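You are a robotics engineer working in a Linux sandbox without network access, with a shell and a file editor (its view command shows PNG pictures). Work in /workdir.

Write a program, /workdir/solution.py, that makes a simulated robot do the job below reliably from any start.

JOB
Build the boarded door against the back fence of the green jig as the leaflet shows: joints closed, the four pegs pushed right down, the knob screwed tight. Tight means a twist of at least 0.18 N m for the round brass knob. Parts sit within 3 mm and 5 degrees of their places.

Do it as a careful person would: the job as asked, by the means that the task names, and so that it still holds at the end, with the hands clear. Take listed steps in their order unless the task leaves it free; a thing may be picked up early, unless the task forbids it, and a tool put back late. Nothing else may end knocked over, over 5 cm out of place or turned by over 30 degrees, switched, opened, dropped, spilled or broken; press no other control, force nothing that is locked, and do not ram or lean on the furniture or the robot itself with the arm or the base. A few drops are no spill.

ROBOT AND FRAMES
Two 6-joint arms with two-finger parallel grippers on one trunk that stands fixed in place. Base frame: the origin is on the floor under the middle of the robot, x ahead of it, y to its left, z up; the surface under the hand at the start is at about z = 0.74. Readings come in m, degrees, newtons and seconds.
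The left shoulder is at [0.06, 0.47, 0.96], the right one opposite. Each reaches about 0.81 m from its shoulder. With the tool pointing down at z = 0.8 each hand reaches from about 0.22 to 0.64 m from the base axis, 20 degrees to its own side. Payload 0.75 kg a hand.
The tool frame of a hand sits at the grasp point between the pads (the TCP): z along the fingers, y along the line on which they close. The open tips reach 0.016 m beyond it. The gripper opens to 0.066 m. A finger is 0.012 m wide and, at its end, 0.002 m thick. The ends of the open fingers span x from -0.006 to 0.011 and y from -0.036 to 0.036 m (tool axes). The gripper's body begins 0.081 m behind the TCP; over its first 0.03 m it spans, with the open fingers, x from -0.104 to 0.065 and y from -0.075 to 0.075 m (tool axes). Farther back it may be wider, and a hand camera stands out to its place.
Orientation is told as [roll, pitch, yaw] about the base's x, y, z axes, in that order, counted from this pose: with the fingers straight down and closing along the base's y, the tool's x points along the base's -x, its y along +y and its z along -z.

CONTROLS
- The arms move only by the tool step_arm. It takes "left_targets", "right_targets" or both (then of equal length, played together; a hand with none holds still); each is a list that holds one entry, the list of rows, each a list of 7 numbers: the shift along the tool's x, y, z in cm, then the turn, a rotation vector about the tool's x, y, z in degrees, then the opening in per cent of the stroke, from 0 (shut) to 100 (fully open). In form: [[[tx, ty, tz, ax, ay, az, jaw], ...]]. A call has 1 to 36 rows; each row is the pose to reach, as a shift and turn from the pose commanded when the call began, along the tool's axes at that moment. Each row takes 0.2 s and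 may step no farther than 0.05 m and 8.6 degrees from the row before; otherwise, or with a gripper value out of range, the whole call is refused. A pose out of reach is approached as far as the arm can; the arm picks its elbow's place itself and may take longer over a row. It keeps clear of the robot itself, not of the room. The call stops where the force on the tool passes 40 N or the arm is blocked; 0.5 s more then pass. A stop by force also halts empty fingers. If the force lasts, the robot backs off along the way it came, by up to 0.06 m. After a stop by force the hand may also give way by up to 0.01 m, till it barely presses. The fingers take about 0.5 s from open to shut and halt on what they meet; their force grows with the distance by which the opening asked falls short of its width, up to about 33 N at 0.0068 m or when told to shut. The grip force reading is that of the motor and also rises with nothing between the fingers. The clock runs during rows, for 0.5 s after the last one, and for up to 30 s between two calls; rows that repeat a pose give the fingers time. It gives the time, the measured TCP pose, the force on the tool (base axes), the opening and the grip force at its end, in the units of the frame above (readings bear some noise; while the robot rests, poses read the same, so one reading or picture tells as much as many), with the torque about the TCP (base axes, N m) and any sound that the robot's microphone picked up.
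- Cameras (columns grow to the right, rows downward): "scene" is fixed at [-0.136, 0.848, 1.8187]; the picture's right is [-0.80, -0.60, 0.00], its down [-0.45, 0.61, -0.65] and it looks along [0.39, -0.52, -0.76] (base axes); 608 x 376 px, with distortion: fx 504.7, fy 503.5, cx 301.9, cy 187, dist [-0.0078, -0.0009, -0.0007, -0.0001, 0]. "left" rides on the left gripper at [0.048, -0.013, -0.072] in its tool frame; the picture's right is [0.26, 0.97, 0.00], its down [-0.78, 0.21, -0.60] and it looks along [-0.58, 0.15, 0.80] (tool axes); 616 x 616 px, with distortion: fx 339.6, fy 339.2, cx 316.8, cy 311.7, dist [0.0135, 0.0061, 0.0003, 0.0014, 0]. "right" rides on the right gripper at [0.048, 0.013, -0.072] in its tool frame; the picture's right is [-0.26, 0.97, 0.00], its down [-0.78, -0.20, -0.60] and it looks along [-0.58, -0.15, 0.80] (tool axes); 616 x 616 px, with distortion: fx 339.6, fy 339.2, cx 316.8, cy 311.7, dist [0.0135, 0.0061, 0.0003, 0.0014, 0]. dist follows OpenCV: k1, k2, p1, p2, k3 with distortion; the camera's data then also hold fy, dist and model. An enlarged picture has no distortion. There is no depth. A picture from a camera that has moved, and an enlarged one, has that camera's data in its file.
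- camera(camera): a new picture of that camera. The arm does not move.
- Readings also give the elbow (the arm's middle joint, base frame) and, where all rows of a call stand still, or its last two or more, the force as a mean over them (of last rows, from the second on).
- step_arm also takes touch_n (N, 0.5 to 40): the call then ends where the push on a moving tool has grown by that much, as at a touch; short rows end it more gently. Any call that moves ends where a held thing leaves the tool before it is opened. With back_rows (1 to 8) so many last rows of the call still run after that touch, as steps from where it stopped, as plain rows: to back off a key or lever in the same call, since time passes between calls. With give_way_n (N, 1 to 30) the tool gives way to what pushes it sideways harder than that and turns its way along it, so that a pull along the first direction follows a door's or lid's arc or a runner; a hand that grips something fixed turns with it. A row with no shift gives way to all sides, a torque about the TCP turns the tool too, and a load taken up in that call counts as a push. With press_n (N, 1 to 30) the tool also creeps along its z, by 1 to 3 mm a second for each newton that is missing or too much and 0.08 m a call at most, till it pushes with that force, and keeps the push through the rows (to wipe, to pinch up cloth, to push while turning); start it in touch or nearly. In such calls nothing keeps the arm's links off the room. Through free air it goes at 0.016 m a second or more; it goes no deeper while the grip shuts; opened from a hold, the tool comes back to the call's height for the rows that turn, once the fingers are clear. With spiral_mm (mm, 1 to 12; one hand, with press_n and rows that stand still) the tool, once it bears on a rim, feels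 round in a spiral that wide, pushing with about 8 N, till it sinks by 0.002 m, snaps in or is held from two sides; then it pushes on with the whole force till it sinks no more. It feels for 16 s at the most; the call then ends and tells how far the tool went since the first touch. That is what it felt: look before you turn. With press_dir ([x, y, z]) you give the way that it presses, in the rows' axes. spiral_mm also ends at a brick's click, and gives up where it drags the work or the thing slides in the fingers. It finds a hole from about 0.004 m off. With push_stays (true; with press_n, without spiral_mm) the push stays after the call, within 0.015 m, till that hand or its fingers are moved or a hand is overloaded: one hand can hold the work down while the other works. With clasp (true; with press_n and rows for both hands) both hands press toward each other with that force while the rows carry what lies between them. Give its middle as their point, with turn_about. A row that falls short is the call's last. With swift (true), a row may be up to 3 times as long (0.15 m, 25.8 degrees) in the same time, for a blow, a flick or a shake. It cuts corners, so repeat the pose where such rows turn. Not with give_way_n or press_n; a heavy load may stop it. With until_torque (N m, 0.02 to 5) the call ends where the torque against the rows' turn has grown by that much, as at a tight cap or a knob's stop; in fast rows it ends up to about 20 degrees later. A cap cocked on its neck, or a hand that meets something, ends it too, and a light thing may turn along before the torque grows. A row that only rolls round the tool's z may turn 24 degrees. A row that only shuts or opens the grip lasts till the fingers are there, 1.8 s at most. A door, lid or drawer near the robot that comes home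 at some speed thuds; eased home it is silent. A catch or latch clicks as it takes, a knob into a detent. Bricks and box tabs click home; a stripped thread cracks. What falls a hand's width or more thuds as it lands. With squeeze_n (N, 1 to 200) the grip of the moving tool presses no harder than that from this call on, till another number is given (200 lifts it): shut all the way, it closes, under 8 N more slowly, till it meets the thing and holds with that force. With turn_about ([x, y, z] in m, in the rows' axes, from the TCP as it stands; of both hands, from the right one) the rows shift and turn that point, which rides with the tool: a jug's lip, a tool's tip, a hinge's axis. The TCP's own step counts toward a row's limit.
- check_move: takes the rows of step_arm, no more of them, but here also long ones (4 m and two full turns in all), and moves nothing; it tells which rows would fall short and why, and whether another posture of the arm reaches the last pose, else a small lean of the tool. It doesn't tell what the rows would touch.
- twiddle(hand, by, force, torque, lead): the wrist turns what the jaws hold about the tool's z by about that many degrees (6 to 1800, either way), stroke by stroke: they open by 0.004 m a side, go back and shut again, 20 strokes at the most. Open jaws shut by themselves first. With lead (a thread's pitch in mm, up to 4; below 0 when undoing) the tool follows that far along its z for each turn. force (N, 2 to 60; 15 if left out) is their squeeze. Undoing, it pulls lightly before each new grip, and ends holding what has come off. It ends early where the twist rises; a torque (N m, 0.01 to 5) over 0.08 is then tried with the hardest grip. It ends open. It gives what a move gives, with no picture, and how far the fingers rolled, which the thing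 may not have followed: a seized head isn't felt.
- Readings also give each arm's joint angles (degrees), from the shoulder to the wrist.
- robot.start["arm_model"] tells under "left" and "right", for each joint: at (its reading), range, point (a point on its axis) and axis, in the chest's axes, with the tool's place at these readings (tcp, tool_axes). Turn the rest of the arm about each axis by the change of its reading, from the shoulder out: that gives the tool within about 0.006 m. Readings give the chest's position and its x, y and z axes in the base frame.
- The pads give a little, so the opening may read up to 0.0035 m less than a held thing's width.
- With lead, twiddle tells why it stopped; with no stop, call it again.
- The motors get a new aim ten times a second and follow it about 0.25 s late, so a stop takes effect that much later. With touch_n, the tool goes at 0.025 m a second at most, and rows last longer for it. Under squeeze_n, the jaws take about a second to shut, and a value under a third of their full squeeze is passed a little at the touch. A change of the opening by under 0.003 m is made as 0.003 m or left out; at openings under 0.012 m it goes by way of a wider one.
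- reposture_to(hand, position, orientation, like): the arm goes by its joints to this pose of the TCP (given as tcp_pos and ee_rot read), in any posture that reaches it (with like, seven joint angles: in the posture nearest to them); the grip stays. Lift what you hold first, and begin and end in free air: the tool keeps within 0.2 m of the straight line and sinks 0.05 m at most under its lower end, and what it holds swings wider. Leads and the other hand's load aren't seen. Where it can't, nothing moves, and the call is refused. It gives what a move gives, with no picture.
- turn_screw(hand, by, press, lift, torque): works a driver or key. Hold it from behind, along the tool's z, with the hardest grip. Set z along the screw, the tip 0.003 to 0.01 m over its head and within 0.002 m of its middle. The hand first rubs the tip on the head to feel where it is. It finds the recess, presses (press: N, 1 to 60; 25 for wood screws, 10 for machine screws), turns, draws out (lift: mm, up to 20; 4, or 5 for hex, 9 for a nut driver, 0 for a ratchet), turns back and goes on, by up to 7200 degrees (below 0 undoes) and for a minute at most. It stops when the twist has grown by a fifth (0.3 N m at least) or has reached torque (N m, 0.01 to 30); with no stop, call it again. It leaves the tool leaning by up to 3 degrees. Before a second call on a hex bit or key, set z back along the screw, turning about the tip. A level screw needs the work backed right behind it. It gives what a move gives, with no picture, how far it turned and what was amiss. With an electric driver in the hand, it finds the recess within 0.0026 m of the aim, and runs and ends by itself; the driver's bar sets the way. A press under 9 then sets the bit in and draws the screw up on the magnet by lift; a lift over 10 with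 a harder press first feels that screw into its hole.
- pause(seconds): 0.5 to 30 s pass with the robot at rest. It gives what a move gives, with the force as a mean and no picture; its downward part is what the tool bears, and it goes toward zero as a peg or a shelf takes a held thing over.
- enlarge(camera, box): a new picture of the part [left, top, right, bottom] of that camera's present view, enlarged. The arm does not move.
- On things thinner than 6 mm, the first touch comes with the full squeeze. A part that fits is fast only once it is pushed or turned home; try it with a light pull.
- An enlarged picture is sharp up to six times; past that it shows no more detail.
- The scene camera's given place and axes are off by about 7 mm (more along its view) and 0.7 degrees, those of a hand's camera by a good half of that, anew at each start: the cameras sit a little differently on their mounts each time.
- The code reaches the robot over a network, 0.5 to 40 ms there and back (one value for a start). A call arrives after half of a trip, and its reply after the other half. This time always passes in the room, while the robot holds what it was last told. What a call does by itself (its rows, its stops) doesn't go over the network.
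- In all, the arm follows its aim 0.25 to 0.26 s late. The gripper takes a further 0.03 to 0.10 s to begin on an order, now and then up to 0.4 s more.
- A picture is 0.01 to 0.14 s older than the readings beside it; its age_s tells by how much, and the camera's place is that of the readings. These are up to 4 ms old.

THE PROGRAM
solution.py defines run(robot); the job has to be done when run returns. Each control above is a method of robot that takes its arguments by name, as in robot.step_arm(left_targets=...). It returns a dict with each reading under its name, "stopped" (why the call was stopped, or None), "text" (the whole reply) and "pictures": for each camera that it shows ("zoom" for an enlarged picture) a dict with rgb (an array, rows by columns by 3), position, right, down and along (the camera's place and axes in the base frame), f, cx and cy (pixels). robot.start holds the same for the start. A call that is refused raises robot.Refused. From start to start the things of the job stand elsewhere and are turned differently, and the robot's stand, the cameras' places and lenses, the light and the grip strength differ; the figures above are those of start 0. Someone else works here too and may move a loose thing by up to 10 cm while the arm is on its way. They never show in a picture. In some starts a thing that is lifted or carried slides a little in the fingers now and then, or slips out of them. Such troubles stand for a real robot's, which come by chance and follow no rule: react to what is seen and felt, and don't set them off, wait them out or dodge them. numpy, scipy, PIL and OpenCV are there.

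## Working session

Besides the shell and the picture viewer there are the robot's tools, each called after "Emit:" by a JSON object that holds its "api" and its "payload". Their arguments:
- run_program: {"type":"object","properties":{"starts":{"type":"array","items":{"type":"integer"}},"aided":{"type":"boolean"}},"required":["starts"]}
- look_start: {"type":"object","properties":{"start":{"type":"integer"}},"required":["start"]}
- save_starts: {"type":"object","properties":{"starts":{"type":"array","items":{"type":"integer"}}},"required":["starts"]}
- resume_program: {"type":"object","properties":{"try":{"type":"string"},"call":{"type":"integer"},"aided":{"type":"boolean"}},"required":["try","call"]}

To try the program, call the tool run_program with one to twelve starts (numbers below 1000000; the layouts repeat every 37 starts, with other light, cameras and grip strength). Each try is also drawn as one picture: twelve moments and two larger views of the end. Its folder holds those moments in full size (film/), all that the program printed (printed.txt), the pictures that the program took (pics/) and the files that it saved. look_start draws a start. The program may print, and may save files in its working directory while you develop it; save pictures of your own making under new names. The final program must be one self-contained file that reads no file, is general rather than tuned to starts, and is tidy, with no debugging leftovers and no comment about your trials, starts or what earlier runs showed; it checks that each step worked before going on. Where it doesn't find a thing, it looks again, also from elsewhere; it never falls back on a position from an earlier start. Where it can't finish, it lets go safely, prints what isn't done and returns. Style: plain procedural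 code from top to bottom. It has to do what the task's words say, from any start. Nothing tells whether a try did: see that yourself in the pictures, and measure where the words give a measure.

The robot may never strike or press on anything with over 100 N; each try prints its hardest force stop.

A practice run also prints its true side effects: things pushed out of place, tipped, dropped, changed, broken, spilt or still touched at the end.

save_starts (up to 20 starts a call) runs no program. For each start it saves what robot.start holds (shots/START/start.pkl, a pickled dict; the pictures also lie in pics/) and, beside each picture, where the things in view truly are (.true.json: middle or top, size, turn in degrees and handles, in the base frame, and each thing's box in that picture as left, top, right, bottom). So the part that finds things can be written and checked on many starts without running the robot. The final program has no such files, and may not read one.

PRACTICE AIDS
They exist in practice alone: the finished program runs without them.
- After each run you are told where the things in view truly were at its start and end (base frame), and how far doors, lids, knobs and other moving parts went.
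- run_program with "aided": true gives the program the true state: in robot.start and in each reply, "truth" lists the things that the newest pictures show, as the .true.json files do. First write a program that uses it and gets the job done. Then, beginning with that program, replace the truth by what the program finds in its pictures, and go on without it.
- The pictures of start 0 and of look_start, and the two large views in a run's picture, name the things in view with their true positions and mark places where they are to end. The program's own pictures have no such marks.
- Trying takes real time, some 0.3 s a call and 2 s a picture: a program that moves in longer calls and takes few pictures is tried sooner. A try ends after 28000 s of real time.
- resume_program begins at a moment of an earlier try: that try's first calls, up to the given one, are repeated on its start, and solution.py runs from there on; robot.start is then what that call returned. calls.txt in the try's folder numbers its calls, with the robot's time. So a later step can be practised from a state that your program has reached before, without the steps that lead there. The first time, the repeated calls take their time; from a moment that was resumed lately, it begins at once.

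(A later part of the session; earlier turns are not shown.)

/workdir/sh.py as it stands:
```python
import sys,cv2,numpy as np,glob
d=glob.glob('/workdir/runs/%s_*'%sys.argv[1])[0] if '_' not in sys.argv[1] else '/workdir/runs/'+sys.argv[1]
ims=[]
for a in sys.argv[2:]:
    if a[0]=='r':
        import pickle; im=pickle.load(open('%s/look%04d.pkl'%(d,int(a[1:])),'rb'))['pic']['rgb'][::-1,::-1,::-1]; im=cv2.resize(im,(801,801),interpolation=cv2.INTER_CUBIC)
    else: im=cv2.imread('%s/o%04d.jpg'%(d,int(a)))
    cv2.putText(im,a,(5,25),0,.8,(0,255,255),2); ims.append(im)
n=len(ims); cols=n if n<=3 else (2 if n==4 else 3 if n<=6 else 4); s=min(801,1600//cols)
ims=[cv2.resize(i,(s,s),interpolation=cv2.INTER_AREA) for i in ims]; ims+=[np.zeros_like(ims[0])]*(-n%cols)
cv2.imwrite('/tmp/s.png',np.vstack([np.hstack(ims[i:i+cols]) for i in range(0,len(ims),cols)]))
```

Emit:
{"api": "run_program", "payload": {"starts": [74,76,81,82,87,89,91,92], "aided": true}}

```text
start 74: the program ran to its end; ended at 1591 s after 882 calls; force stops 0; side effects: none; picture: runs/040_start74/film.png
truly, at the start (base frame, m): plain stile middle [0.47, 0.273, 0.75], turned 2.0 degrees; studded stile middle [0.416, -0.109, 0.758], turned 3.0 degrees; door rail middle [0.428, 0.367, 0.75], turned -85.0 degrees; door rail middle [0.439, -0.198, 0.75], turned -76.0 degrees; pale door board middle [0.451, 0.437, 0.748], turned -2.0 degrees; dark door board middle [0.456, 0.523, 0.748], turned 10.0 degrees; pale door board middle [0.461, -0.344, 0.748], turned 129.0 degrees; walnut peg middle [0.635, 0.481, 0.764], turned -92.0 degrees; walnut peg middle [0.634, 0.447, 0.764], turned -92.0 degrees; walnut peg middle [0.633, 0.414, 0.764], turned -92.0 degrees; walnut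 peg middle [0.632, 0.38, 0.764], turned -92.0 degrees; brass knob rose middle [0.677, -0.125, 0.768], turned -101.0 degrees; round brass knob middle [0.665, -0.184, 0.781], turned -101.0 degrees; knob block middle [0.671, -0.154, 0.755], turned -101.0 degrees
truly, at the end (base frame, m): plain stile middle [0.575, 0.074, 0.762], turned -90.0 degrees; studded stile middle [0.415, 0.074, 0.769], turned -90.0 degrees; door rail middle [0.495, 0.184, 0.762], turned -90.0 degrees; door rail middle [0.495, -0.036, 0.762], turned 90.0 degrees; pale door board middle [0.534, 0.074, 0.76], turned 90.0 degrees; dark door board middle [0.495, 0.074, 0.76], turned 90.0 degrees; pale door board middle [0.455, 0.074, 0.76], turned -90.0 degrees; walnut peg middle [0.57, 0.184, 0.77], turned -124.0 degrees; walnut peg middle [0.42, -0.036, 0.77], turned -169.0 degrees; walnut peg middle [0.57, -0.036, 0.77], turned 146.0 degrees; walnut peg middle [0.42, 0.184, 0.77], turned -56.0 degrees; brass knob rose middle [0.415, 0.075, 0.774], turned -17.0 degrees; round brass knob middle [0.415, 0.074, 0.792], turned -65.0 degrees; short lattice strip middle [0.465, -0.614, 0.758], turned 0.0 degrees; short lattice strip middle [0.465, -0.648, 0.758], turned 0.0 degrees; strip rack middle [0.465, -0.665, 0.747], turned -90.0 degrees
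   ps2 ss1 lr3 rr0 db3 l5 fpb3 lpb1 pb4 kb1 k2 r3 p14 p23 p33 p44 pics 43 cpu 93 MB 342
The door is built.

start 76: the program ran to its end; ended at 1417 s after 800 calls; force stops 0; side effects: none; picture: runs/040_start76/film.png
truly, at the start (base frame, m): plain stile middle [0.457, 0.196, 0.75], turned 2.0 degrees; studded stile middle [0.418, -0.22, 0.758], turned 1.0 degrees; door rail middle [0.4, 0.26, 0.75], turned -90.0 degrees; door rail middle [0.379, -0.325, 0.75], turned 75.0 degrees; pale door board middle [0.372, 0.319, 0.748], turned 1.0 degrees; dark door board middle [0.372, 0.395, 0.748], turned -167.0 degrees; pale door board middle [0.389, -0.454, 0.748], turned -29.0 degrees; walnut peg middle [0.572, 0.306, 0.764], turned -86.0 degrees; walnut peg middle [0.575, 0.272, 0.764], turned -86.0 degrees; brass knob rose middle [0.602, -0.35, 0.768], turned -101.0 degrees; round brass knob middle [0.591, -0.409, 0.781], turned -101.0 degrees; knob block middle [0.597, -0.379, 0.755], turned -101.0 degrees
truly, at the end (base frame, m): plain stile middle [0.525, -0.026, 0.762], turned -90.0 degrees; studded stile middle [0.365, -0.026, 0.769], turned -90.0 degrees; door rail middle [0.445, 0.084, 0.762], turned -90.0 degrees; door rail middle [0.445, -0.136, 0.762], turned 90.0 degrees; pale door board middle [0.485, -0.026, 0.76], turned 90.0 degrees; dark door board middle [0.445, -0.026, 0.76], turned -90.0 degrees; pale door board middle [0.405, -0.026, 0.76], turned -90.0 degrees; walnut peg middle [0.371, -0.136, 0.77], turned -79.0 degrees; walnut peg middle [0.52, -0.135, 0.77], turned -169.0 degrees; brass knob rose middle [0.366, -0.026, 0.774], turned -69.0 degrees; round brass knob middle [0.365, -0.026, 0.792],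 turned -74.0 degrees; short lattice strip middle [0.415, -0.714, 0.758], turned 0.0 degrees; peg block middle [0.57, 0.324, 0.749], turned -85.0 degrees; short lattice strip middle [0.415, -0.748, 0.758], turned 0.0 degrees; knob block middle [0.596, -0.38, 0.755], turned -101.0 degrees; strip rack middle [0.415, -0.765, 0.747], turned -90.0 degrees
   ps2 ss0 lr1 rr2 db2 l5 fpb1 lpb1 pb1 kb3 k2 r2 p11 p22 p31 p42 pics 41 cpu 90 MB 343
The rose takes another try: the right arm stopped: stopped in row 4 (right hand): the held thing left the tool; the commanded pose is now the measured one.
The door is built.

start 81: the program ran to its end; ended at 1393 s after 790 calls; force stops 0; side effects: none; picture: runs/040_start81/film.png
truly, at the start (base frame, m): plain stile middle [0.558, 0.276, 0.75], turned 4.0 degrees; studded stile middle [0.455, -0.13, 0.758], turned 175.0 degrees; door rail middle [0.469, 0.366, 0.75], turned -95.0 degrees; door rail middle [0.378, -0.344, 0.75], turned -125.0 degrees; pale door board middle [0.417, 0.453, 0.748], turned 6.0 degrees; dark door board middle [0.397, 0.532, 0.748], turned 179.0 degrees; pale door board middle [0.518, -0.315, 0.748], turned -89.0 degrees; walnut peg middle [0.544, 0.446, 0.758], turned 150.0 degrees; walnut peg middle [0.598, 0.391, 0.764], turned -90.0 degrees; walnut peg middle [0.727, 0.353, 0.758], turned 10.0 degrees; brass knob rose middle [0.585, -0.221, 0.768], turned -82.0 degrees; round brass knob middle [0.593, -0.281, 0.781], turned -82.0 degrees; knob block middle [0.589, -0.251, 0.755], turned -82.0 degrees
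truly, at the end (base frame, m): plain stile middle [0.575, 0.074, 0.762], turned -90.0 degrees; studded stile middle [0.415, 0.074, 0.769], turned -90.0 degrees; door rail middle [0.495, 0.184, 0.762], turned -90.0 degrees; door rail middle [0.495, -0.036, 0.762], turned 90.0 degrees; pale door board middle [0.535, 0.075, 0.76], turned 90.0 degrees; dark door board middle [0.495, 0.075, 0.76], turned -90.0 degrees; pale door board middle [0.455, 0.075, 0.76], turned -90.0 degrees; walnut peg middle [0.57, 0.185, 0.77], turned 146.0 degrees; walnut peg middle [0.42, 0.185, 0.77], turned 101.0 degrees; walnut peg middle [0.42, -0.035, 0.77], turned -169.0 degrees; walnut peg middle [0.57, -0.035, 0.77], turned -34.0 degrees; brass knob rose middle [0.416, 0.075, 0.774], turned -94.0 degrees; round brass knob middle [0.415, 0.074, 0.792], turned -47.0 degrees; short lattice strip middle [0.465, -0.614, 0.758], turned 0.0 degrees; short lattice strip middle [0.465, -0.648, 0.758], turned 0.0 degrees; strip rack middle [0.465, -0.665, 0.747], turned -90.0 degrees
   ps6 ss6 lr6 rr6 db8 l11 fpb6 lpb7 pb7 kb8 k8 r8 p110 p29 p38 p47 pics 42 cpu 92 MB 344
The door is built.

start 82: the program ran to its end; ended at 1617 s after 924 calls; force stops 0; side effects: none; picture: runs/040_start82/film.png
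truly, at the start (base frame, m): plain stile middle [0.454, 0.221, 0.75], turned 180.0 degrees; studded stile middle [0.42, -0.168, 0.758], turned -172.0 degrees; door rail middle [0.328, 0.289, 0.75], turned -95.0 degrees; door rail middle [0.43, -0.264, 0.75], turned 96.0 degrees; pale door board middle [0.414, 0.379, 0.748], turned 5.0 degrees; dark door board middle [0.329, 0.497, 0.748], turned 6.0 degrees; pale door board middle [0.402, -0.386, 0.748], turned -157.0 degrees; walnut peg middle [0.582, 0.443, 0.764], turned -100.0 degrees; walnut peg middle [0.576, 0.41, 0.764], turned -100.0 degrees; walnut peg middle [0.612, 0.297, 0.758], turned 142.0 degrees; brass knob rose middle [0.606, -0.304, 0.768], turned -119.0 degrees; round brass knob middle [0.577, -0.356, 0.781], turned -119.0 degrees; knob block middle [0.591, -0.33, 0.755], turned -119.0 degrees; short lattice strip middle [0.415, -0.664, 0.758], turned 0.0 degrees; leaflet middle [0.744, 0.039, 0.873], turned -83.0 degrees
truly, at the end (base frame, m): plain stile middle [0.525, 0.024, 0.762], turned -90.0 degrees; studded stile middle [0.365, 0.024, 0.769], turned -90.0 degrees; door rail middle [0.445, 0.134, 0.762], turned -90.0 degrees; door rail middle [0.445, -0.086, 0.762], turned 90.0 degrees; pale door board middle [0.485, 0.025, 0.76], turned 90.0 degrees; dark door board middle [0.445, 0.025, 0.76], turned 90.0 degrees; pale door board middle [0.405, 0.025, 0.76], turned 90.0 degrees; walnut peg middle [0.52, 0.135, 0.77], turned -102.0 degrees; walnut peg middle [0.52, -0.085, 0.77], turned -169.0 degrees; walnut peg middle [0.37, 0.134, 0.77], turned -169.0 degrees; walnut peg middle [0.37, -0.086, 0.77], turned 124.0 degrees; brass knob rose middle [0.365, 0.024, 0.774], turned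 47.0 degrees; round brass knob middle [0.365, 0.024, 0.792], turned -90.0 degrees; short lattice strip middle [0.415, -0.664, 0.758], turned 0.0 degrees; short lattice strip middle [0.415, -0.698, 0.758], turned 0.0 degrees; strip rack middle [0.415, -0.715, 0.747], turned -90.0 degrees
   ps3 ss2 lr2 rr3 db7 l5 fpb2 lpb3 pb3 kb3 k4 r3 p13 p23 p33 p43 pics 40 cpu 84 MB 339
The rose takes another try: the rose does not go in.
The rose takes another try: the right arm stopped: stopped in row 4 (right hand): the held thing left the tool; the commanded pose is now the measured one.
The door is built.

start 87: the program ran to its end; ended at 1339 s after 759 calls; force stops 0; side effects: none; picture: runs/040_start87/film.png
truly, at the start (base frame, m): plain stile middle [0.57, 0.187, 0.75], turned 5.0 degrees; studded stile middle [0.423, -0.211, 0.758], turned 178.0 degrees; door rail middle [0.336, 0.262, 0.75], turned -88.0 degrees; door rail middle [0.372, -0.277, 0.75], turned 88.0 degrees; pale door board middle [0.4, 0.333, 0.748], turned 0.0 degrees; dark door board middle [0.349, 0.422, 0.748], turned -163.0 degrees; pale door board middle [0.392, -0.435, 0.748], turned 137.0 degrees; walnut peg middle [0.483, 0.271, 0.758], turned -129.0 degrees; walnut peg middle [0.603, 0.326, 0.764], turned -65.0 degrees; walnut peg middle [0.618, 0.296, 0.764], turned -65.0 degrees; walnut peg middle [0.632, 0.265, 0.764], turned -65.0 degrees; brass knob rose middle [0.522, -0.376, 0.768], turned -85.0 degrees; round brass knob middle [0.527, -0.436, 0.781], turned -85.0 degrees; knob block middle [0.524, -0.406, 0.755], turned -85.0 degrees; leaflet middle [0.722, -0.089, 0.873], turned -94.0 degrees
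truly, at the end (base frame, m): plain stile middle [0.525, -0.025, 0.762], turned -90.0 degrees; studded stile middle [0.365, -0.025, 0.769], turned -90.0 degrees; door rail middle [0.445, -0.135, 0.762], turned 90.0 degrees; pale door board middle [0.484, -0.025, 0.76], turned 90.0 degrees; dark door board middle [0.445, -0.025, 0.76], turned -90.0 degrees; pale door board middle [0.405, -0.025, 0.76], turned 90.0 degrees; walnut peg middle [0.52, -0.136, 0.77], turned -124.0 degrees; walnut peg middle [0.37, -0.134, 0.77], turned -146.0 degrees; brass knob rose middle [0.366, -0.025, 0.774], turned -102.0 degrees; round brass knob middle [0.365, -0.025, 0.792], turned -92.0 degrees; knob block middle [0.524, -0.407, 0.755], turned -85.0 degrees; short lattice strip middle [0.415, -0.714, 0.758], turned 0.0 degrees; short lattice strip middle [0.415, -0.748, 0.758], turned 0.0 degrees; strip rack middle [0.415, -0.765, 0.747], turned -90.0 degrees; long lattice strip middle [0.415, -0.782, 0.758], turned 0.0 degrees; peg block middle [0.609, 0.312, 0.749], turned -65.0 degrees
   ps1 ss1 lr2 rr1 db2 l4 fpb1 lpb0 pb2 kb0 k0 r0 p12 p23 p32 p42 pics 40 cpu 85 MB 331
The door is built.

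start 89: the program ran to its end; ended at 1552 s after 841 calls; force stops 0; side effects: none; picture: runs/040_start89/film.png
truly, at the start (base frame, m): plain stile middle [0.452, 0.235, 0.75], turned -4.0 degrees; studded stile middle [0.48, -0.183, 0.758], turned 174.0 degrees; door rail middle [0.439, 0.313, 0.75], turned -90.0 degrees; door rail middle [0.42, -0.287, 0.75], turned 93.0 degrees; pale door board middle [0.4, 0.383, 0.748], turned 6.0 degrees; dark door board middle [0.438, 0.469, 0.748], turned -7.0 degrees; pale door board middle [0.446, -0.453, 0.748], turned 136.0 degrees; walnut peg middle [0.563, 0.419, 0.756], turned 17.0 degrees; walnut peg middle [0.593, 0.35, 0.764], turned -88.0 degrees; walnut peg middle [0.666, 0.344, 0.758], turned 78.0 degrees; brass knob rose middle [0.64, -0.278, 0.768], turned -91.0 degrees; round brass knob middle [0.639, -0.338, 0.781], turned -91.0 degrees; knob block middle [0.64, -0.308, 0.755], turned -91.0 degrees
truly, at the end (base frame, m): plain stile middle [0.575, 0.024, 0.762], turned -90.0 degrees; studded stile middle [0.415, 0.024, 0.769], turned -90.0 degrees; door rail middle [0.495, 0.134, 0.762], turned -90.0 degrees; door rail middle [0.495, -0.086, 0.762], turned 90.0 degrees; pale door board middle [0.535, 0.024, 0.76], turned 90.0 degrees; dark door board middle [0.495, 0.024, 0.76], turned 90.0 degrees; pale door board middle [0.455, 0.024, 0.76], turned 90.0 degrees; walnut peg middle [0.57, -0.086, 0.77], turned -79.0 degrees; walnut peg middle [0.42, -0.085, 0.77], turned 146.0 degrees; walnut peg middle [0.42, 0.135, 0.77], turned -124.0 degrees; walnut peg middle [0.57, 0.134, 0.77], turned 56.0 degrees; brass knob rose middle [0.416, 0.024, 0.774], turned -5.0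 degrees; round brass knob middle [0.415, 0.024, 0.792], turned -94.0 degrees; short lattice strip middle [0.465, -0.664, 0.758], turned 0.0 degrees; short lattice strip middle [0.465, -0.698, 0.758], turned 0.0 degrees; peg block middle [0.592, 0.367, 0.749], turned -88.0 degrees
   ps4 ss7 lr3 rr8 db2 l5 fpb2 lpb9 pb4 kb9 k8 r8 p13 p23 p33 p43 pics 56 cpu 112 MB 391
The door is built.

start 91: the program ran to its end; ended at 1643 s after 927 calls; force stops 0; side effects: none; picture: runs/040_start91/film.png
truly, at the start (base frame, m): plain stile middle [0.539, 0.152, 0.75], turned -2.0 degrees; studded stile middle [0.507, -0.233, 0.758], turned -177.0 degrees; door rail middle [0.388, 0.253, 0.75], turned -81.0 degrees; door rail middle [0.396, -0.331, 0.75], turned 96.0 degrees; pale door board middle [0.441, 0.336, 0.748], turned 1.0 degrees; dark door board middle [0.429, 0.44, 0.748], turned -155.0 degrees; pale door board middle [0.441, -0.43, 0.748], turned 16.0 degrees; walnut peg middle [0.579, 0.295, 0.764], turned -94.0 degrees; walnut peg middle [0.655, 0.269, 0.758], turned 17.0 degrees; brass knob rose middle [0.626, -0.308, 0.768], turned -94.0 degrees; round brass knob middle [0.622, -0.368, 0.781], turned -94.0 degrees; knob block middle [0.624, -0.338, 0.755], turned -94.0 degrees; peg block middle [0.581, 0.312, 0.749], turned -94.0 degrees
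truly, at the end (base frame, m): plain stile middle [0.575, -0.025, 0.762], turned -90.0 degrees; studded stile middle [0.415, -0.026, 0.769], turned -90.0 degrees; door rail middle [0.495, 0.084, 0.762], turned -90.0 degrees; door rail middle [0.495, -0.136, 0.762], turned 90.0 degrees; pale door board middle [0.534, -0.025, 0.76], turned 90.0 degrees; dark door board middle [0.495, -0.025, 0.76], turned -90.0 degrees; pale door board middle [0.455, -0.026, 0.76], turned -90.0 degrees; walnut peg middle [0.57, -0.135, 0.77], turned -146.0 degrees; walnut peg middle [0.42, -0.136, 0.77], turned -147.0 degrees; brass knob rose middle [0.415, -0.026, 0.774], turned -9.0 degrees; round brass knob middle [0.415, -0.026, 0.792], turned -65.0 degrees; short lattice strip middle [0.465, -0.714, 0.758], turned 0.0 degrees; peg block middle [0.579, 0.313, 0.749], turned -94.0 degrees; short lattice strip middle [0.465, -0.748, 0.758], turned 0.0 degrees; strip rack middle [0.465, -0.765, 0.747], turned -90.0 degrees; knob block middle [0.624, -0.338, 0.755], turned -95.0 degrees
   ps3 ss2 lr4 rr2 db4 l7 fpb3 lpb1 pb4 kb2 k2 r2 p14 p24 p33 p43 pics 40 cpu 85 MB 341
The rose takes another try: the rose does not go in.
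The door is built.

start 92: the program ran to its end; ended at 1570 s after 864 calls; force stops 0; side effects: none; picture: runs/040_start92/film.png
truly, at the start (base frame, m): plain stile middle [0.748, 0.34, 0.75], turned 109.0 degrees; studded stile middle [0.42, -0.22, 0.758], turned -1.0 degrees; door rail middle [0.359, 0.166, 0.75], turned 72.0 degrees; door rail middle [0.382, -0.297, 0.75], turned 81.0 degrees; pale door board middle [0.445, 0.314, 0.748], turned 168.0 degrees; dark door board middle [0.425, 0.443, 0.748], turned 6.0 degrees; pale door board middle [0.419, -0.458, 0.748], turned 118.0 degrees; walnut peg middle [0.563, 0.433, 0.758], turned -39.0 degrees; walnut peg middle [0.638, 0.352, 0.764], turned -95.0 degrees; walnut peg middle [0.607, 0.292, 0.756], turned 136.0 degrees; walnut peg middle [0.487, 0.227, 0.758], turned 26.0 degrees; brass knob rose middle [0.603, -0.277, 0.768], turned -68.0 degrees; round brass knob middle [0.626, -0.332, 0.781], turned -68.0 degrees; knob block middle [0.614, -0.305, 0.755], turned -68.0 degrees
truly, at the end (base frame, m): plain stile middle [0.575, -0.026, 0.762], turned -90.0 degrees; studded stile middle [0.415, -0.026, 0.769], turned -90.0 degrees; door rail middle [0.495, 0.084, 0.762], turned -90.0 degrees; door rail middle [0.495, -0.136, 0.762], turned 90.0 degrees; pale door board middle [0.534, -0.026, 0.76], turned -90.0 degrees; dark door board middle [0.495, -0.026, 0.76], turned 90.0 degrees; pale door board middle [0.455, -0.026, 0.76], turned 90.0 degrees; walnut peg middle [0.42, -0.136, 0.77], turned -147.0 degrees; brass knob rose middle [0.415, -0.026, 0.774], turned -46.0 degrees; round brass knob middle [0.415, -0.026, 0.792], turned -62.0 degrees; short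 lattice strip middle [0.465, -0.714, 0.758], turned 0.0 degrees; short lattice strip middle [0.465, -0.748, 0.758], turned 0.0 degrees; strip rack middle [0.465, -0.765, 0.747], turned -90.0 degrees; knob block middle [0.613, -0.306, 0.755], turned -69.0 degrees; long lattice strip middle [0.465, -0.782, 0.758], turned 0.0 degrees; peg block middle [0.64, 0.339, 0.749], turned -97.0 degrees
   ps6 ss2 lr4 rr1 db6 l5 fpb4 lpb0 pb5 kb1 k1 r2 p14 p25 p35 p45 pics 46 cpu 95 MB 362
The door is built.
```

```bash
cd /workdir; cat src/80_round.py
```

```text
# ------------------------------------------------- the pegs, the rose, the knob
# For each kind: the height at which the pads take it, how far the tips go past
# that point, how wide the jaws open for it, and its tilt and its foot's height
# when it has fallen over.

ROUND = {
    'peg': dict(height=28, overlap=4, opening=26, fallen=(90, 5)),
    'rose': dict(height=2.5, overlap=3, opening=50, fallen=(0, 0)),
    'knob': dict(height=21, overlap=9, opening=46, fallen=(70, 7.5)),
}
HOLES = [('plain stile', 110), ('plain stile', -110), ('studded stile', -110), ('studded stile', 110)]
SPINS = [frame(axes=rz(angle * DEG)) for angle in range(0, 360, 15)]


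def kind_of(name):
    return ROUND[name.split()[0]]


def round_grips(name):
    """Grips on a round thing, with their costs and leans; the knob sits on the tool's axis."""
    kind, grips = kind_of(name), []
    steep = [45, 55, 65, 75, 90, 105, 120] if fallen(pose_of(name)) else []
    for lean in (0, 4, 7, *np.outer([10, 20, 30, 40, 50] + steep, [1, -1]).ravel()):
        axes = ry(-lean * DEG) @ DOWN
        pad = TIP * [name != 'knob' or abs(lean) > 7, 0, 1] - kind['overlap'] * MM * UP
        grips.append(((-35 < lean < -5) + 2.2 * (lean == 7), lean,
                      frame(kind['height'] * MM * UP - axes @ pad, axes)))
    return grips


def best_spin(hand, name, place, grip, world):
    """The cost and the pose of the best way round to hold a round thing at a place."""
    poses = [pointing(place[:3, 3], place[:3, 2]) @ spin @ grip for spin in SPINS]
    options = [(np.inf, None)]
    for pose in sorted((pose for pose in poses if pose[2, 2] < -0.4), key=lambda pose: strain(hand, pose))[:12]:
        stretched = np.exp((JOINT_LOW[2] - readings_for(hand, pose)[2]) / (9 * DEG))
        cost = (np.arccos(min(1, -pose[2, 2])) / (38 * DEG)) ** 2 + (6 if name == 'knob' else 0.5) * stretched
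        options.append((cost + trouble_at(hand, pose, kind_of(name)['opening'] * MM, world), pose))
    return min(options, key=lambda option: option[0])


def stops_for(name):
    """Places to take a thing afresh: standing on the plate, and if it has fallen, lying on the boards."""
    tilt, foot = kind_of(name)['fallen']
    beds = [in_jig(-140, y, 16 + foot, yaw) @ frame([-15 * MM, 0, 0], ry(tilt * DEG))
            for y in (-50, 50) for yaw in range(0, 360, 30) if fallen(pose_of(name))]
    return [in_jig(-234, y) for y in (-70, 0, 70)], beds


def plan_round(name, place, most_lean):
    """The hand and tool pose to take a thing with, and a stop if it cannot go straight to its place."""
    world, pose = obstacles([name]), pose_of(name)
    choices = [(hand, *grip) for hand in HANDS for grip in round_grips(name)]
    extra = np.array([cost for _, cost, _, _ in choices])

    def costs_at(where):
        return np.array([best_spin(hand, name, where, grip, world)[0] for hand, _, _, grip in choices])

    take = costs_at(pose) + extra
    ways = [(costs_at(place) + [0 if abs(lean) <= most_lean else np.inf for _, _, lean, _ in choices], None)]
    for stops in stops_for(name):
        onward = np.min([costs for costs, _ in ways], 0)
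        for stop in stops if (take + onward).min() > 3 else []:
            there = costs_at(stop)
            ways.append((there + (there + extra + onward).min() + 1, stop))
    options = [((take + costs).min(), (take + costs).argmin(), stop) for costs, stop in ways]
    note('plan', name, [('%.1f' % o[0], *map(str, choices[o[1]][0:3:2])) for o in options[:4] + sorted(options[4:], key=lambda o: o[0])[:1]])
    choice, stop = cheapest(options, 'move the ' + name)
    hand, _, _, grip = choices[choice]
    return hand, best_spin(hand, name, pose, grip, world)[1], stop


def take_round(hand, name, tool):
    grip = inverse(pose_of(name)) @ tool
    back = np.r_[0, 0, -1.0]

    def above(distance):
        pose = pose_of(name) @ grip
        return shifted(pose, distance * MM * unit(pose[:3, :3] @ back + UP))

    travel(hand, above(35))
    set_jaws(hand, (kind_of(name)['opening'] + 14) * MM)
    view = look(hand)
    track_others(view, name)
    if not track_small(view, name, [(None, lying(1.5, 0)), (None, spread(3, 4))]):
        raise Trouble('the %s is not there' % name)
    set_jaws(hand, kind_of(name)['opening'] * MM)
    go(hand, above(16), 1.8 * MM)
    go(hand, above(0), 1.3 * MM, 8 * MM)
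    close_on(hand, name)
    glide(hand, raised(tool_pose(hand), 22 * MM), 6 * MM)


def carrying(hand, name, point, axis=UP):
    """The tool's pose that brings a held thing's foot to that point, and its axis that way."""
    pose = pose_of(name)
    return holding_at(hand, name, frame(point, turn_between(pose[:3, 2], axis) @ pose[:3, :3]))


def bring_over(hand, name, target, below, axis=UP):
    """Hold a round thing just over the point that target() gives on the things below."""
    grip = inverse(pose_of(name)) @ tool_pose(hand)
    tool, = cheapest([best_spin(hand, name, pointing(target(), axis), grip, obstacles())], 'carry the ' + name)
    beyond = unit(-tool[:3, 0] * [1, 1, 0]) * (SHAPES[name]['size'][0] - 10 * MM)
    travel(hand, in_reach(hand, shifted(tool, beyond + 14 * MM * UP)))
    loosen_door(lying(1.5, 0.4))
    for height in (7, 3):
        view = look(hand)
        track(view, ['jig', *below], 0.5)
        see_in_hand(view, name)
        note('over', name, (pose_of(name)[:3, 3] - target()) / MM, np.arccos(pose_of(name)[2, 2]) / DEG)
        go(hand, carrying(hand, name, target() + height * MM * UP, axis), 1.5 * MM, 6 * MM)


def set_down(hand, name, place):
    """Stand or lay a round thing down, to take it afresh."""
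    foot, axis = place[:3, 3], place[:3, 2]
    bring_over(hand, name, lambda: foot, list(BARS) if fallen(place) else [], axis)
    glide(hand, carrying(hand, name, foot - 0.7 * MM * UP, axis), 1.5 * MM)
    foot = np.r_[pose_of(name)[:2, 3], foot[2]]
    set_jaws(hand, kind_of(name)['opening'] * MM)
    anchor(name, pointing(foot, axis), spread(1.5, 4) if fallen(place) else lying(1.5, 0))
    go(hand, raised(tool_pose(hand), 25 * MM), pace=10 * MM)


def fetch(name, place, most_lean=60):
    """Get a round thing into a hand that can bring it to its place."""
    for _ in range(4):
        hand, tool, stop = plan_round(name, place, most_lean)
        take_round(hand, name, tool)
        if stop is None:
            return hand
        set_down(hand, name, stop)
    raise Trouble('no good grip on the ' + name)


def lower_in(hand, name, mouth, below, enough):
    """Dip a held thing at the mouth of its seat until it goes in that many millimetres."""
    for offsets in ([0, 0, 1.2, -1.2], [0, 1.2j, -1.2j, 0], [2, -2, 2j, -2j], [0, 0, 0, 0]):
        bring_over(hand, name, mouth, below)
        for offset in offsets:
            aside = offset * np.exp(1j * heading(tool_pose(hand)))
            point = mouth() + np.array([aside.real, aside.imag, 0]) * MM
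            if offset or np.linalg.norm(pose_of(name)[:3, 3] - point - 3 * MM * UP) > MM:
                go(hand, carrying(hand, name, point + 3 * MM * UP), 0.9 * MM, 4 * MM)
            note('  dip from', (pose_of(name)[:3, 3] - mouth()) / MM)
            glide(hand, carrying(hand, name, point - (enough + 3) * MM * UP), 2 * MM)
            note('  dip to', (pose_of(name)[:3, 3] - mouth()) / MM, arms[hand]['force'])
            if pose_of(name)[2, 3] < mouth()[2] - enough * MM:
                return
            glide(hand, carrying(hand, name, point + 5 * MM * UP), 4 * MM)
    raise Trouble('the %s does not go in' % name)


def stile_of(name):
    return HOLES[PEGS.index(name)][0] if name in PEGS else 'studded stile'


def seat_of(name, rise=0.0):
    """The point so many millimetres over that at which the foot of a round thing belongs."""
    x, y, z = (HOLES[PEGS.index(name)][1], 5, 0) if name in PEGS else (0, 0, 20 if name == 'rose' else 25)
    return apply(pose_of(stile_of(name)), np.array([x, y, z + rise]) * MM)


def near_seat(name):
    x, y, z = (pose_of(name)[:3, 3] - seat_of(name)) / MM
    return np.hypot(x, y) < 9 and z < (17 if name in PEGS else 13) and pose_of(name)[2, 2] > 0.95


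def loosen_door(doubt):
    """Allow for the door's having slid on the plate, all in one piece."""
    parts = [name for name in things if name.split()[0] in ROUND and 'block' not in name
             and not things[name]['held_by'] and near_seat(name)]
    loosen('studded stile', doubt)
    for name in built_before('studded stile') + parts:
        fasten(name, pose_of(name), lying(0.5, 0.2), 'studded stile')


def see_on_seat(name, hand=None):
    """How many millimetres a thing that was let go stands over its seat; infinite if it is not there."""
    stile = stile_of(name)
    for count in range(3):
        around = seat_of(name, 20) + 25 * MM * np.r_[np.eye(3), -np.eye(3)]
        view = look(hand) if hand and not count else look_at(around, 0.15, 50 * DEG)
        del things[name]
        loosen_door(lying(1 + 2 * count, 0.3))
        track(view, ['jig', *BARS], 0.55)
        for rise, doubt in ((0, 2), (11, 4), (5, 6)):
            fasten(name, frame(seat_of(name, rise)), spread(np.array([0.4, 0.4, doubt]), 0.2 + rise / 8), stile)
            if track(view, [name], 0.7) and pose_of(name)[2, 3] > seat_of(name, -3)[2]:
                note('rise', name, (pose_of(name)[:3, 3] - seat_of(name)) / MM)
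                return (pose_of(name)[2, 3] - seat_of(name)[2]) / MM
    anchor(name, frame(seat_of(name, 45)), lying(9, 0))
    return np.inf


def close_joints(side):
    """Press the door toward the back fence, in line with the rail on that side."""
    push('studded stile', (min(-200, jig_place('studded stile')[0] - 20), 80 * side), -200, 20, 12)


def tap(name):
    """Push a peg down with shut fingertips; gives the hand that did it."""
    world, options = obstacles([name]), []
    for hand in HANDS:
        for lean in range(0, 51, 10):
            axes = ry(-lean * DEG) @ DOWN
            grip = frame(36 * MM * UP - axes @ (TIP + [3.5 * MM * (lean > 0), 0, 0]), axes)
            cost, pose = best_spin(hand, name, frame(pose_of(name)[:3, 3]), grip, world)
            options.append((cost + (lean / 38) ** 2, hand, pose))
    hand, pose = cheapest(options, 'push down ' + name)
    travel(hand, raised(pose, 12 * MM))
    set_jaws(hand, 0)
    go(hand, raised(pose, 4 * MM), 1.2 * MM, 4 * MM)
    glide(hand, raised(pose, PLATE - pose_of(name)[2, 3]), 2 * MM, -15 * UP)
    note('tap', (tool_pose(hand)[:3, 3] - pose[:3, 3]) / MM, arms[hand]['force'])
    go(hand, raised(pose, 12 * MM), pace=6 * MM)
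    set_jaws(hand, 30 * MM)
    return hand


def fit_peg(name):
    hand = None
    if not near_seat(name):
        hand = fetch(name, frame(seat_of(name)))
        lower_in(hand, name, lambda: seat_of(name, 20), [stile_of(name)], 3.5)
        foot = np.r_[pose_of(name)[:2, 3], PLATE] + 0.7 * MM * AHEAD
        glide(hand, carrying(hand, name, foot), 3 * MM, 1.5 * AHEAD - UP)
        note('  down', (pose_of(name)[:3, 3] - seat_of(name)) / MM, arms[hand]['force'])
        let_go(hand, name, 30 * MM, lying(1, 0))
        go(hand, raised(tool_pose(hand), 22 * MM), pace=10 * MM)
    for attempt in range(4):
        rise = see_on_seat(name, hand)
        if rise < 0.8:
            return
        if rise == np.inf:
            break
        if rise > 5 or attempt:
            close_joints(np.sign(jig_place(name)[1]))
        hand = tap(name)
    raise Trouble('the %s does not go right down' % name)


def fit_rose(name):
    hand = None
    if not near_seat(name) or see_on_seat(name) > 3:
        hand = fetch(name, frame(seat_of(name, 5)))
        lower_in(hand, name, lambda: seat_of(name, 15), ['studded stile'], 3)
        foot = np.r_[pose_of(name)[:2, 3], seat_of(name, 4)[2]] + 0.5 * MM * AHEAD
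        glide(hand, carrying(hand, name, foot), 2 * MM)
        note('  down', (pose_of(name)[:3, 3] - seat_of(name)) / MM, arms[hand]['force'])
        let_go(hand, name, 50 * MM, lying(1, 0))
        go(hand, raised(tool_pose(hand), 25 * MM), pace=10 * MM)
    if see_on_seat(name, hand) > 3:
        raise Trouble('the rose is not down on the stile')


def on_knob(hand):
    """The tool's pose on the knob's axis, as upright as the arm can reach, rolled as it is."""
    pose = in_reach(hand, frame(pose_of('knob')[:3, 3] + 28 * MM * UP, DOWN))
    return pose @ frame(axes=rz(arms[hand]['q'][5] - readings_for(hand, pose)[5]))


def twist_felt(hand, angle):
    """Roll the wrist to an angle in degrees; gives the torque against it."""
    roll_to(hand, angle * DEG)
    return -arms[hand]['moment'] @ tool_pose(hand)[:3, 2]


def take_knob_afresh(hand, idle):
    """Open, roll back, look, and grip the knob again; notes the wrist's own friction in idle."""
    if held_by(hand):
        let_go(hand, 'knob', 44 * MM, lying(1, 0))
    roll_to(hand, -168 * DEG)
    idle += [twist_felt(hand, angle) for angle in (-162, -156)]
    view = look(hand)
    loosen_door(lying(2, 0.3))
    fasten('knob', frame([*seat_of('knob')[:2], pose_of('knob')[2, 3]]),
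           spread(np.array([0.3, 0.3, 1.5]), 0.2), 'studded stile')
    if 'knob' not in track(view, ['jig', 'studded stile', 'knob'], 0.55):
        raise Trouble('the knob is not on the stud')
    if off_by(hand, on_knob(hand)) > 1.5 * MM:
        go(hand, on_knob(hand), 1.3 * MM, 4 * MM)
    close_on(hand, 'knob')


def tight(twists):
    """Whether the last readings are well over the 0.18 N m that is asked for."""
    return len(twists) >= 3 and np.mean(twists[-3:]) > 0.25


def screw_knob(hand):
    """Turn the knob, stroke by stroke, until it is down and tight; the pads slip before the thread strips."""
    idle, arms[hand]['squeeze'] = [], 26
    for _ in range(14):
        take_knob_afresh(hand, idle)
        rise, felt = (pose_of('knob')[2, 3] - seat_of('knob')[2]) / MM, []
        angle = arms[hand]['aim'][5] / DEG
        while angle < 160 and len(felt) < 7 and not tight(felt):
            angle = min(160, angle + (5 if felt else 16 if rise < 1.6 else 80))
            twist_now = twist_felt(hand, angle) - np.mean(idle)
            felt = felt + [twist_now] if twist_now > 0.11 else []
        note('knob', rise, angle, np.mean(idle) * 100, np.array(felt) * 100, jig_place('studded stile'))
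        if tight(felt) and rise < 2:
            break
        if len(felt) == 7:
            arms[hand]['squeeze'] += 5
    else:
        raise Trouble('the knob does not come tight')
    arms[hand]['squeeze'] = 200
    let_go(hand, 'knob', 50 * MM, lying(1, 0))
    go(hand, raised(tool_pose(hand), 30 * MM), pace=10 * MM)


def fit_knob(name):
    if near_seat(name):
        hand = min(HANDS, key=lambda hand: np.linalg.norm(seat_of(name) - SHOULDER[hand]))
        travel(hand, raised(on_knob(hand), 30 * MM))
        set_jaws(hand, 44 * MM)
        go(hand, on_knob(hand), 2 * MM, 6 * MM)
    else:
        hand = fetch(name, frame(seat_of(name, 7)), 7)
        lower_in(hand, name, lambda: seat_of(name, 10), ['studded stile', 'rose'], 2.5)
        see_in_hand(look(hand), name)
        if not near_seat(name):
            raise Trouble('the knob is beside the stud')
        roll_to(hand, min(160 * DEG, arms[hand]['aim'][5] + 110 * DEG))
    screw_knob(hand)
    if see_on_seat(name, hand) > 1.5:
        raise Trouble('the knob is not down on the rose')
```

```bash
cd /workdir; for s in 82 91; do echo $s; awk '/===== rose/{f=1} /===== knob/{f=0} f' runs/040_start$s/trace.txt | grep "#\|STOP" | cut -c1-140 | head -40; done; for s in 74 76 81 82 87 89 91 92; do echo $s; awk '/===== knob/{f=1} f' runs/040_start$s/trace.txt | grep "#" | tail -4 | cut -c1-150; done
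```

```text
82
c550 t1040 # plan rose [('0.6', 'right', '10')]
c567 t1071 # over rose [15.  21.7 11.6] 1.3
c569 t1075 # over rose [-0.3  0.7  6.3] 0.2
c570 t1076 #   dip from [-0.4  0.6  3. ]
c571 t1078 #   dip to [ 0.4  1.2 -0. ] [-5.3 -7.5  6.8]
c574 t1081 #   dip from [-0.1 -0.7  3.1]
c575 t1083 #   dip to [ 0.9  1.2 -0. ] [-2.4 -5.4  7.8]
c578 t1086 #   dip from [-0.7 -0.7  3.8]
c579 t1088 #   dip to [-0.1  0.1  0.2] [-3.8 -6.5  8.2]
c581 t1090 #   dip from [0.4 0.7 2.4]
c582 t1092 #   dip to [ 1.9  3.2 -0. ] [-1.7 -3.3  7. ]
c585 t1096 # over rose [13.7 19.4 13.7] 0.2
c587 t1099 # over rose [ 0.5 -0.2  7.3] 0.3
c591 t1103 #   dip from [-0.6 -0.5  2.2]
c592 t1105 #   dip to [1.1 2.3 1.1] [-3.6 -5.   7.8]
c594 t1107 #   dip from [ 0.4 -0.8  3.3]
c595 t1109 #   dip to [1.6 1.4 1.2] [-5.6 -7.7  7.6]
c598 t1112 #   dip from [-1.   1.   3.5]
c599 t1114 #   dip to [0.1 2.7 1.3] [-1.5 -3.1  9.3]
c602 t1117 #   dip from [-0.5 -0.4  3.2]
c603 t1119 #   dip to [0.9 2.6 1.2] [ 0.1 -0.8  8.4]
c606 t1122 # over rose [14.4 17.7 12.7] 0.3
c608 t1125 # over rose [0.7 0.1 7.1] 0.5
c610 t1128 #   dip from [-0.6 -1.3  3.1]
c611 t1130 #   dip to [-0.1 -0.8 -0. ] [-2.3 -3.9  8.5]
c613 t1132 #   dip from [0.8 1.4 2.6]
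c614 t1134 #   dip to [ 1.6  3.9 -0. ] [-0.7 -0.6  7.7]
c617 t1137 #   dip from [ 1.7 -0.7  3.8]
c618 t1139 #   dip to [ 2.8 -0.   0.2] [-3.2 -4.8  7.9]
c623 t1144 #   dip from [-1.7  1.8  2.6]
c624 t1146 #   dip to [-0.5  2.6  0.2] [-2.9 -4.7  7. ]
c627 t1149 # over rose [13.9 17.1 13.7] 0.1
c629 t1152 # over rose [0.8 0.2 6.6] 0.2
c635 t1158 #   dip from [-0.6  0.5  3.1]
c636 t1160 #   dip to [0.8 2.3 0.1] [ 1.1  0.8 10.5]
c639 t1163 #   dip from [-0.4  0.3  3.6]
c640 t1165 #   dip to [ 0.6  0.7 -0. ] [-2.6 -3.6  9.2]
c642 t1167 #   dip from [-0.   0.2  3.4]
c643 t1169 #   dip to [ 1.1  2.3 -0. ] [-4.7 -6.1  7.4]
c646 t1172 #   dip from [ 0.  -0.4  2.6]
91
c603 t1148 # plan rose [('0.6', 'right', '10')]
c618 t1173 # over rose [12.7 24.6 13.5] 0.7
c620 t1176 # over rose [-0.3 -2.2  5.8] 0.4
c621 t1178 #   dip from [0.6 0.3 3.4]
c622 t1179 #   dip to [1.4 0.7 0.3] [-1.7 -4.6 10.1]
c626 t1183 #   dip from [-0.6 -0.8  2.5]
c627 t1185 #   dip to [1.  0.8 0.6] [-1.7 -2.9  9.9]
c632 t1190 #   dip from [-0.5 -0.8  3.3]
c633 t1192 #   dip to [ 0.5 -1.   0.4] [-4.4 -6.   7.8]
c637 t1196 #   dip from [1.2 1.1 3.7]
c638 t1197 #   dip to [1.3 0.4 0.4] [-4.1 -6.5  9.9]
c641 t1201 # over rose [11.8 20.8 14.1] 0.2
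c643 t1204 # over rose [-0.6 -1.6  5.8] 0.5
c644 t1205 #   dip from [0.9 0.3 3.3]
c645 t1207 #   dip to [1.5 2.4 0.2] [-0.3 -1.   9. ]
c651 t1213 #   dip from [-0.  -1.4  2.1]
c652 t1215 #   dip to [ 1.8 -0.2  0.1] [-3.3 -4.3  8.5]
c657 t1220 #   dip from [-1.4  0.2  2.3]
c658 t1221 #   dip to [0.8 2.2 0.1] [-2.1 -1.7  8. ]
c661 t1225 #   dip from [0.7 0.4 2.5]
c662 t1226 #   dip to [2.  1.5 0.2] [-1.7 -2.1  7.1]
c665 t1230 # over rose [13.3 19.1 13.9] 0.1
c667 t1233 # over rose [ 1.2 -0.4  6.9] 0.4
c669 t1236 #   dip from [-1.5 -1.6  3.4]
c670 t1237 #   dip to [-0.7 -0.9  0.6] [-3.9 -4.5  8.8]
c672 t1240 #   dip from [1.2 1.6 3.3]
c673 t1241 #   dip to [2.  2.9 0.6] [-2.8 -4.2  8. ]
c676 t1245 #   dip from [ 1.5 -0.9  2.9]
c677 t1246 #   dip to [1.9 0.1 0.4] [-3.4 -3.8  9.2]
c681 t1251 #   dip from [-0.8  0.7  3.8]
c682 t1252 #   dip to [0.2 1.3 0.4] [-4.9 -5.3  8.6]
c685 t1256 # over rose [12.8 17.9 13.4] 0.2
c687 t1258 # over rose [-0.1 -1.3  5. ] 0.5
c688 t1260 #   dip from [-0.4 -0.6  3.3]
c689 t1262 #   dip to [ 2.   3.4 -0.1] [-2.7 -2.7  4. ]
c692 t1265 #   dip from [ 0.3 -0.4  2.9]
c693 t1267 #   dip to [ 1.1  1.  -0.5] [-4.  -5.6  7.3]
c695 t1269 #   dip from [ 0.  -0.8  2.7]
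c696 t1271 #   dip to [ 0.9  1.1 -0.3] [-4.3 -5.3  6.7]
c698 t1273 #   dip from [0.  0.7 3.1]
74
c857 t1544 # push left 0.0 [-2.3  0.  -0.7] [-6.6  4.5  1.5]
c858 t1545 # squeeze left [-0.6  1.7 -1.3] [-17.2   5.6   2.2]
c866 t1559 # push left 0.0 [-0.5  0.7 -1.2] [-5.8  6.5  2. ]
c867 t1560 # squeeze left [ 0.   0.3 -1.2] [-16.9   3.9   3.3]
76
c775 t1374 # push right 0.0 [-4.9  1.2 -1.2] [-6.6 -7.4  1.8]
c776 t1375 # squeeze right [-1.3 -0.  -0.5] [-9.8 11.5 -3.9]
c783 t1388 # push right 0.0 [-1.5  2.5 -0.1] [-5.6 -5.3  2. ]
c784 t1389 # squeeze right [-1.5  1.7  0. ] [-12.3   2.3  -2.8]
81
c765 t1349 # push left 0.0 [-3.  -1.9 -0.6] [-10.1   6.8   2.7]
c766 t1350 # squeeze left [-1.7 -3.6  0.1] [-10.4  -7.7  -3.9]
c773 t1362 # push left 0.0 [-1.4 -1.9  0.4] [-6.   7.2  1.7]
c774 t1364 # squeeze left [-1.  -2.6  0. ] [-10.6  -7.1   1. ]
82
c899 t1570 # push left 0.0 [-4.6 -0.2  0.2] [-9.3  8.9  5.7]
c900 t1572 # squeeze left [-2.4 -0.4  0.4] [-12.2  -3.1   1.3]
c909 t1586 # push left 0.0 [-3.1 -0.6 -1.7] [-5.8 10.   1.6]
c910 t1587 # squeeze left [-3.  -0.9  0.4] [-15.5   5.9  -0.6]
87
c736 t1298 # push right 0.0 [-3.3  0.4 -0.3] [ -7.8 -10.2   3.5]
c737 t1299 # squeeze right [-2.2  1.3 -0.7] [-14.1   1.7  -0.5]
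c744 t1311 # push right 0.0 [-2.5  0.7 -1.2] [-7.7 -5.3  1.8]
c745 t1313 # squeeze right [-1.9  0.  -1.6] [-11.1   3.8  -2.6]
89
c815 t1499 # push left 0.0 [-2.1 -0.4 -1.9] [-7.   6.   2.3]
c816 t1500 # squeeze left [-1.  -1.9 -1.4] [-8.9 -8.2 -4. ]
c823 t1512 # push left 0.0 [-0.4  0.4 -0.7] [-7.8  9.3  2. ]
c824 t1514 # squeeze left [-0.1 -0.4  0.9] [-19.2   8.2   3.9]
91
c900 t1593 # push left 0.0 [-2.7 -0.1 -1. ] [-7.1  7.6  3.9]
c901 t1594 # squeeze left [-0.5  0.7  0.2] [-12.3  -3.3  -3.5]
c910 t1613 # push right 0.0 [-0.8  0.9 -0.2] [-7.4 -6.2  3.5]
c911 t1614 # squeeze right [-0.3  0.9 -0.3] [-12.3   0.9   2.8]
92
c839 t1524 # push right 0.0 [-3.7  1.8 -1. ] [-7.9 -8.3  1.4]
c840 t1525 # squeeze right [-0.2  0.2  2.3] [-9.4  6.  -3.9]
c848 t1538 # push right 0.0 [-1.1  1.9 -0.7] [-7.1 -5.8  1.3]
c849 t1540 # squeeze right [-0.9  2.8 -0.4] [-12.5   4.3  -3.6]
```

```bash
cd /workdir; for d in runs/034_* runs/035_* runs/040_*; do echo -n "$d "; awk '/===== rose/{f=1} /===== knob/{f=0} f' $d/trace.txt | grep -c "dip to" | tr '\n' ' '; awk '/===== knob/{f=1} f' $d/trace.txt | grep -c "dip to" | tr '\n' ' ';  awk '/===== peg 1/{f=1} /===== rose/{f=0} f' $d/trace.txt | grep -c "dip to" | tr '\n' ' '; awk '/===== rose/{f=1} /===== knob/{f=0} f' $d/trace.txt | grep "plan rose" | head -1 | cut -c20-60; done; awk '/===== rose/{f=1} /===== knob/{f=0} f' runs/040_start82/trace.txt | grep " v5[6-8]" | cut -c1-120; python3 sh.py 040_start82 567 569
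```

```text
runs/034_start12 0 0 0 runs/034_start13 0 0 0 ose [('0.2', 'right', '4')]
runs/034_start14 0 0 0 ose [('1.8', 'right', '20')]
runs/034_start19 0 0 0 ose [('0.2', 'right', '4')]
runs/034_start3 0 0 0 ose [('1.9', 'right', '30')]
runs/034_start6 0 0 0 ose [('0.2', 'right', '0')]
runs/034_start9 0 0 0 rose [('1.9', 'right', '30')]
runs/035_start12 1 1 4 ose [('2.7', 'right', '30')]
runs/035_start14 3 1 4 ose [('1.7', 'right', '20')]
runs/035_start41 1 1 4 ose [('2.3', 'right', '30')]
runs/035_start42 0 0 0 runs/035_start47 2 1 4 ose [('1.4', 'right', '20')]
runs/035_start48 1 1 5 ose [('0.6', 'right', '10')]
runs/035_start53 2 1 4 ose [('3.6', 'right', '40'), ('9.1', 'rig
runs/035_start9 1 1 4 ose [('2.0', 'right', '30')]
runs/040_start74 6 1 7 ose [('4.7', 'right', '-50'), ('11.3', 'r
runs/040_start76 1 1 4 ose [('0.3', 'right', '4')]
runs/040_start81 3 1 5 ose [('1.8', 'right', '30')]
runs/040_start82 17 1 4 ose [('0.6', 'right', '10')]
runs/040_start87 1 1 4 ose [('0.2', 'right', '4')]
runs/040_start89 3 1 5 ose [('0.9', 'right', '20')]
runs/040_start91 17 1 4 ose [('0.6', 'right', '10')]
runs/040_start92 1 1 4 ose [('0.5', 'right', '10')]
c567 t1071   v567 j:0.94 ss:0.78 /13
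c567 t1071   v567 r:0.94 /1
c569 t1075   v569 j:0.93 ss:0.74 /4
c569 t1075   v569 r:0.98 /0
c585 t1096   v585 j:0.90 ss:0.78 /6
c585 t1096   v585 r:0.93 /0
c587 t1099   v587 j:0.92 ss:0.76 /4
c587 t1099   v587 r:0.98 /0
```

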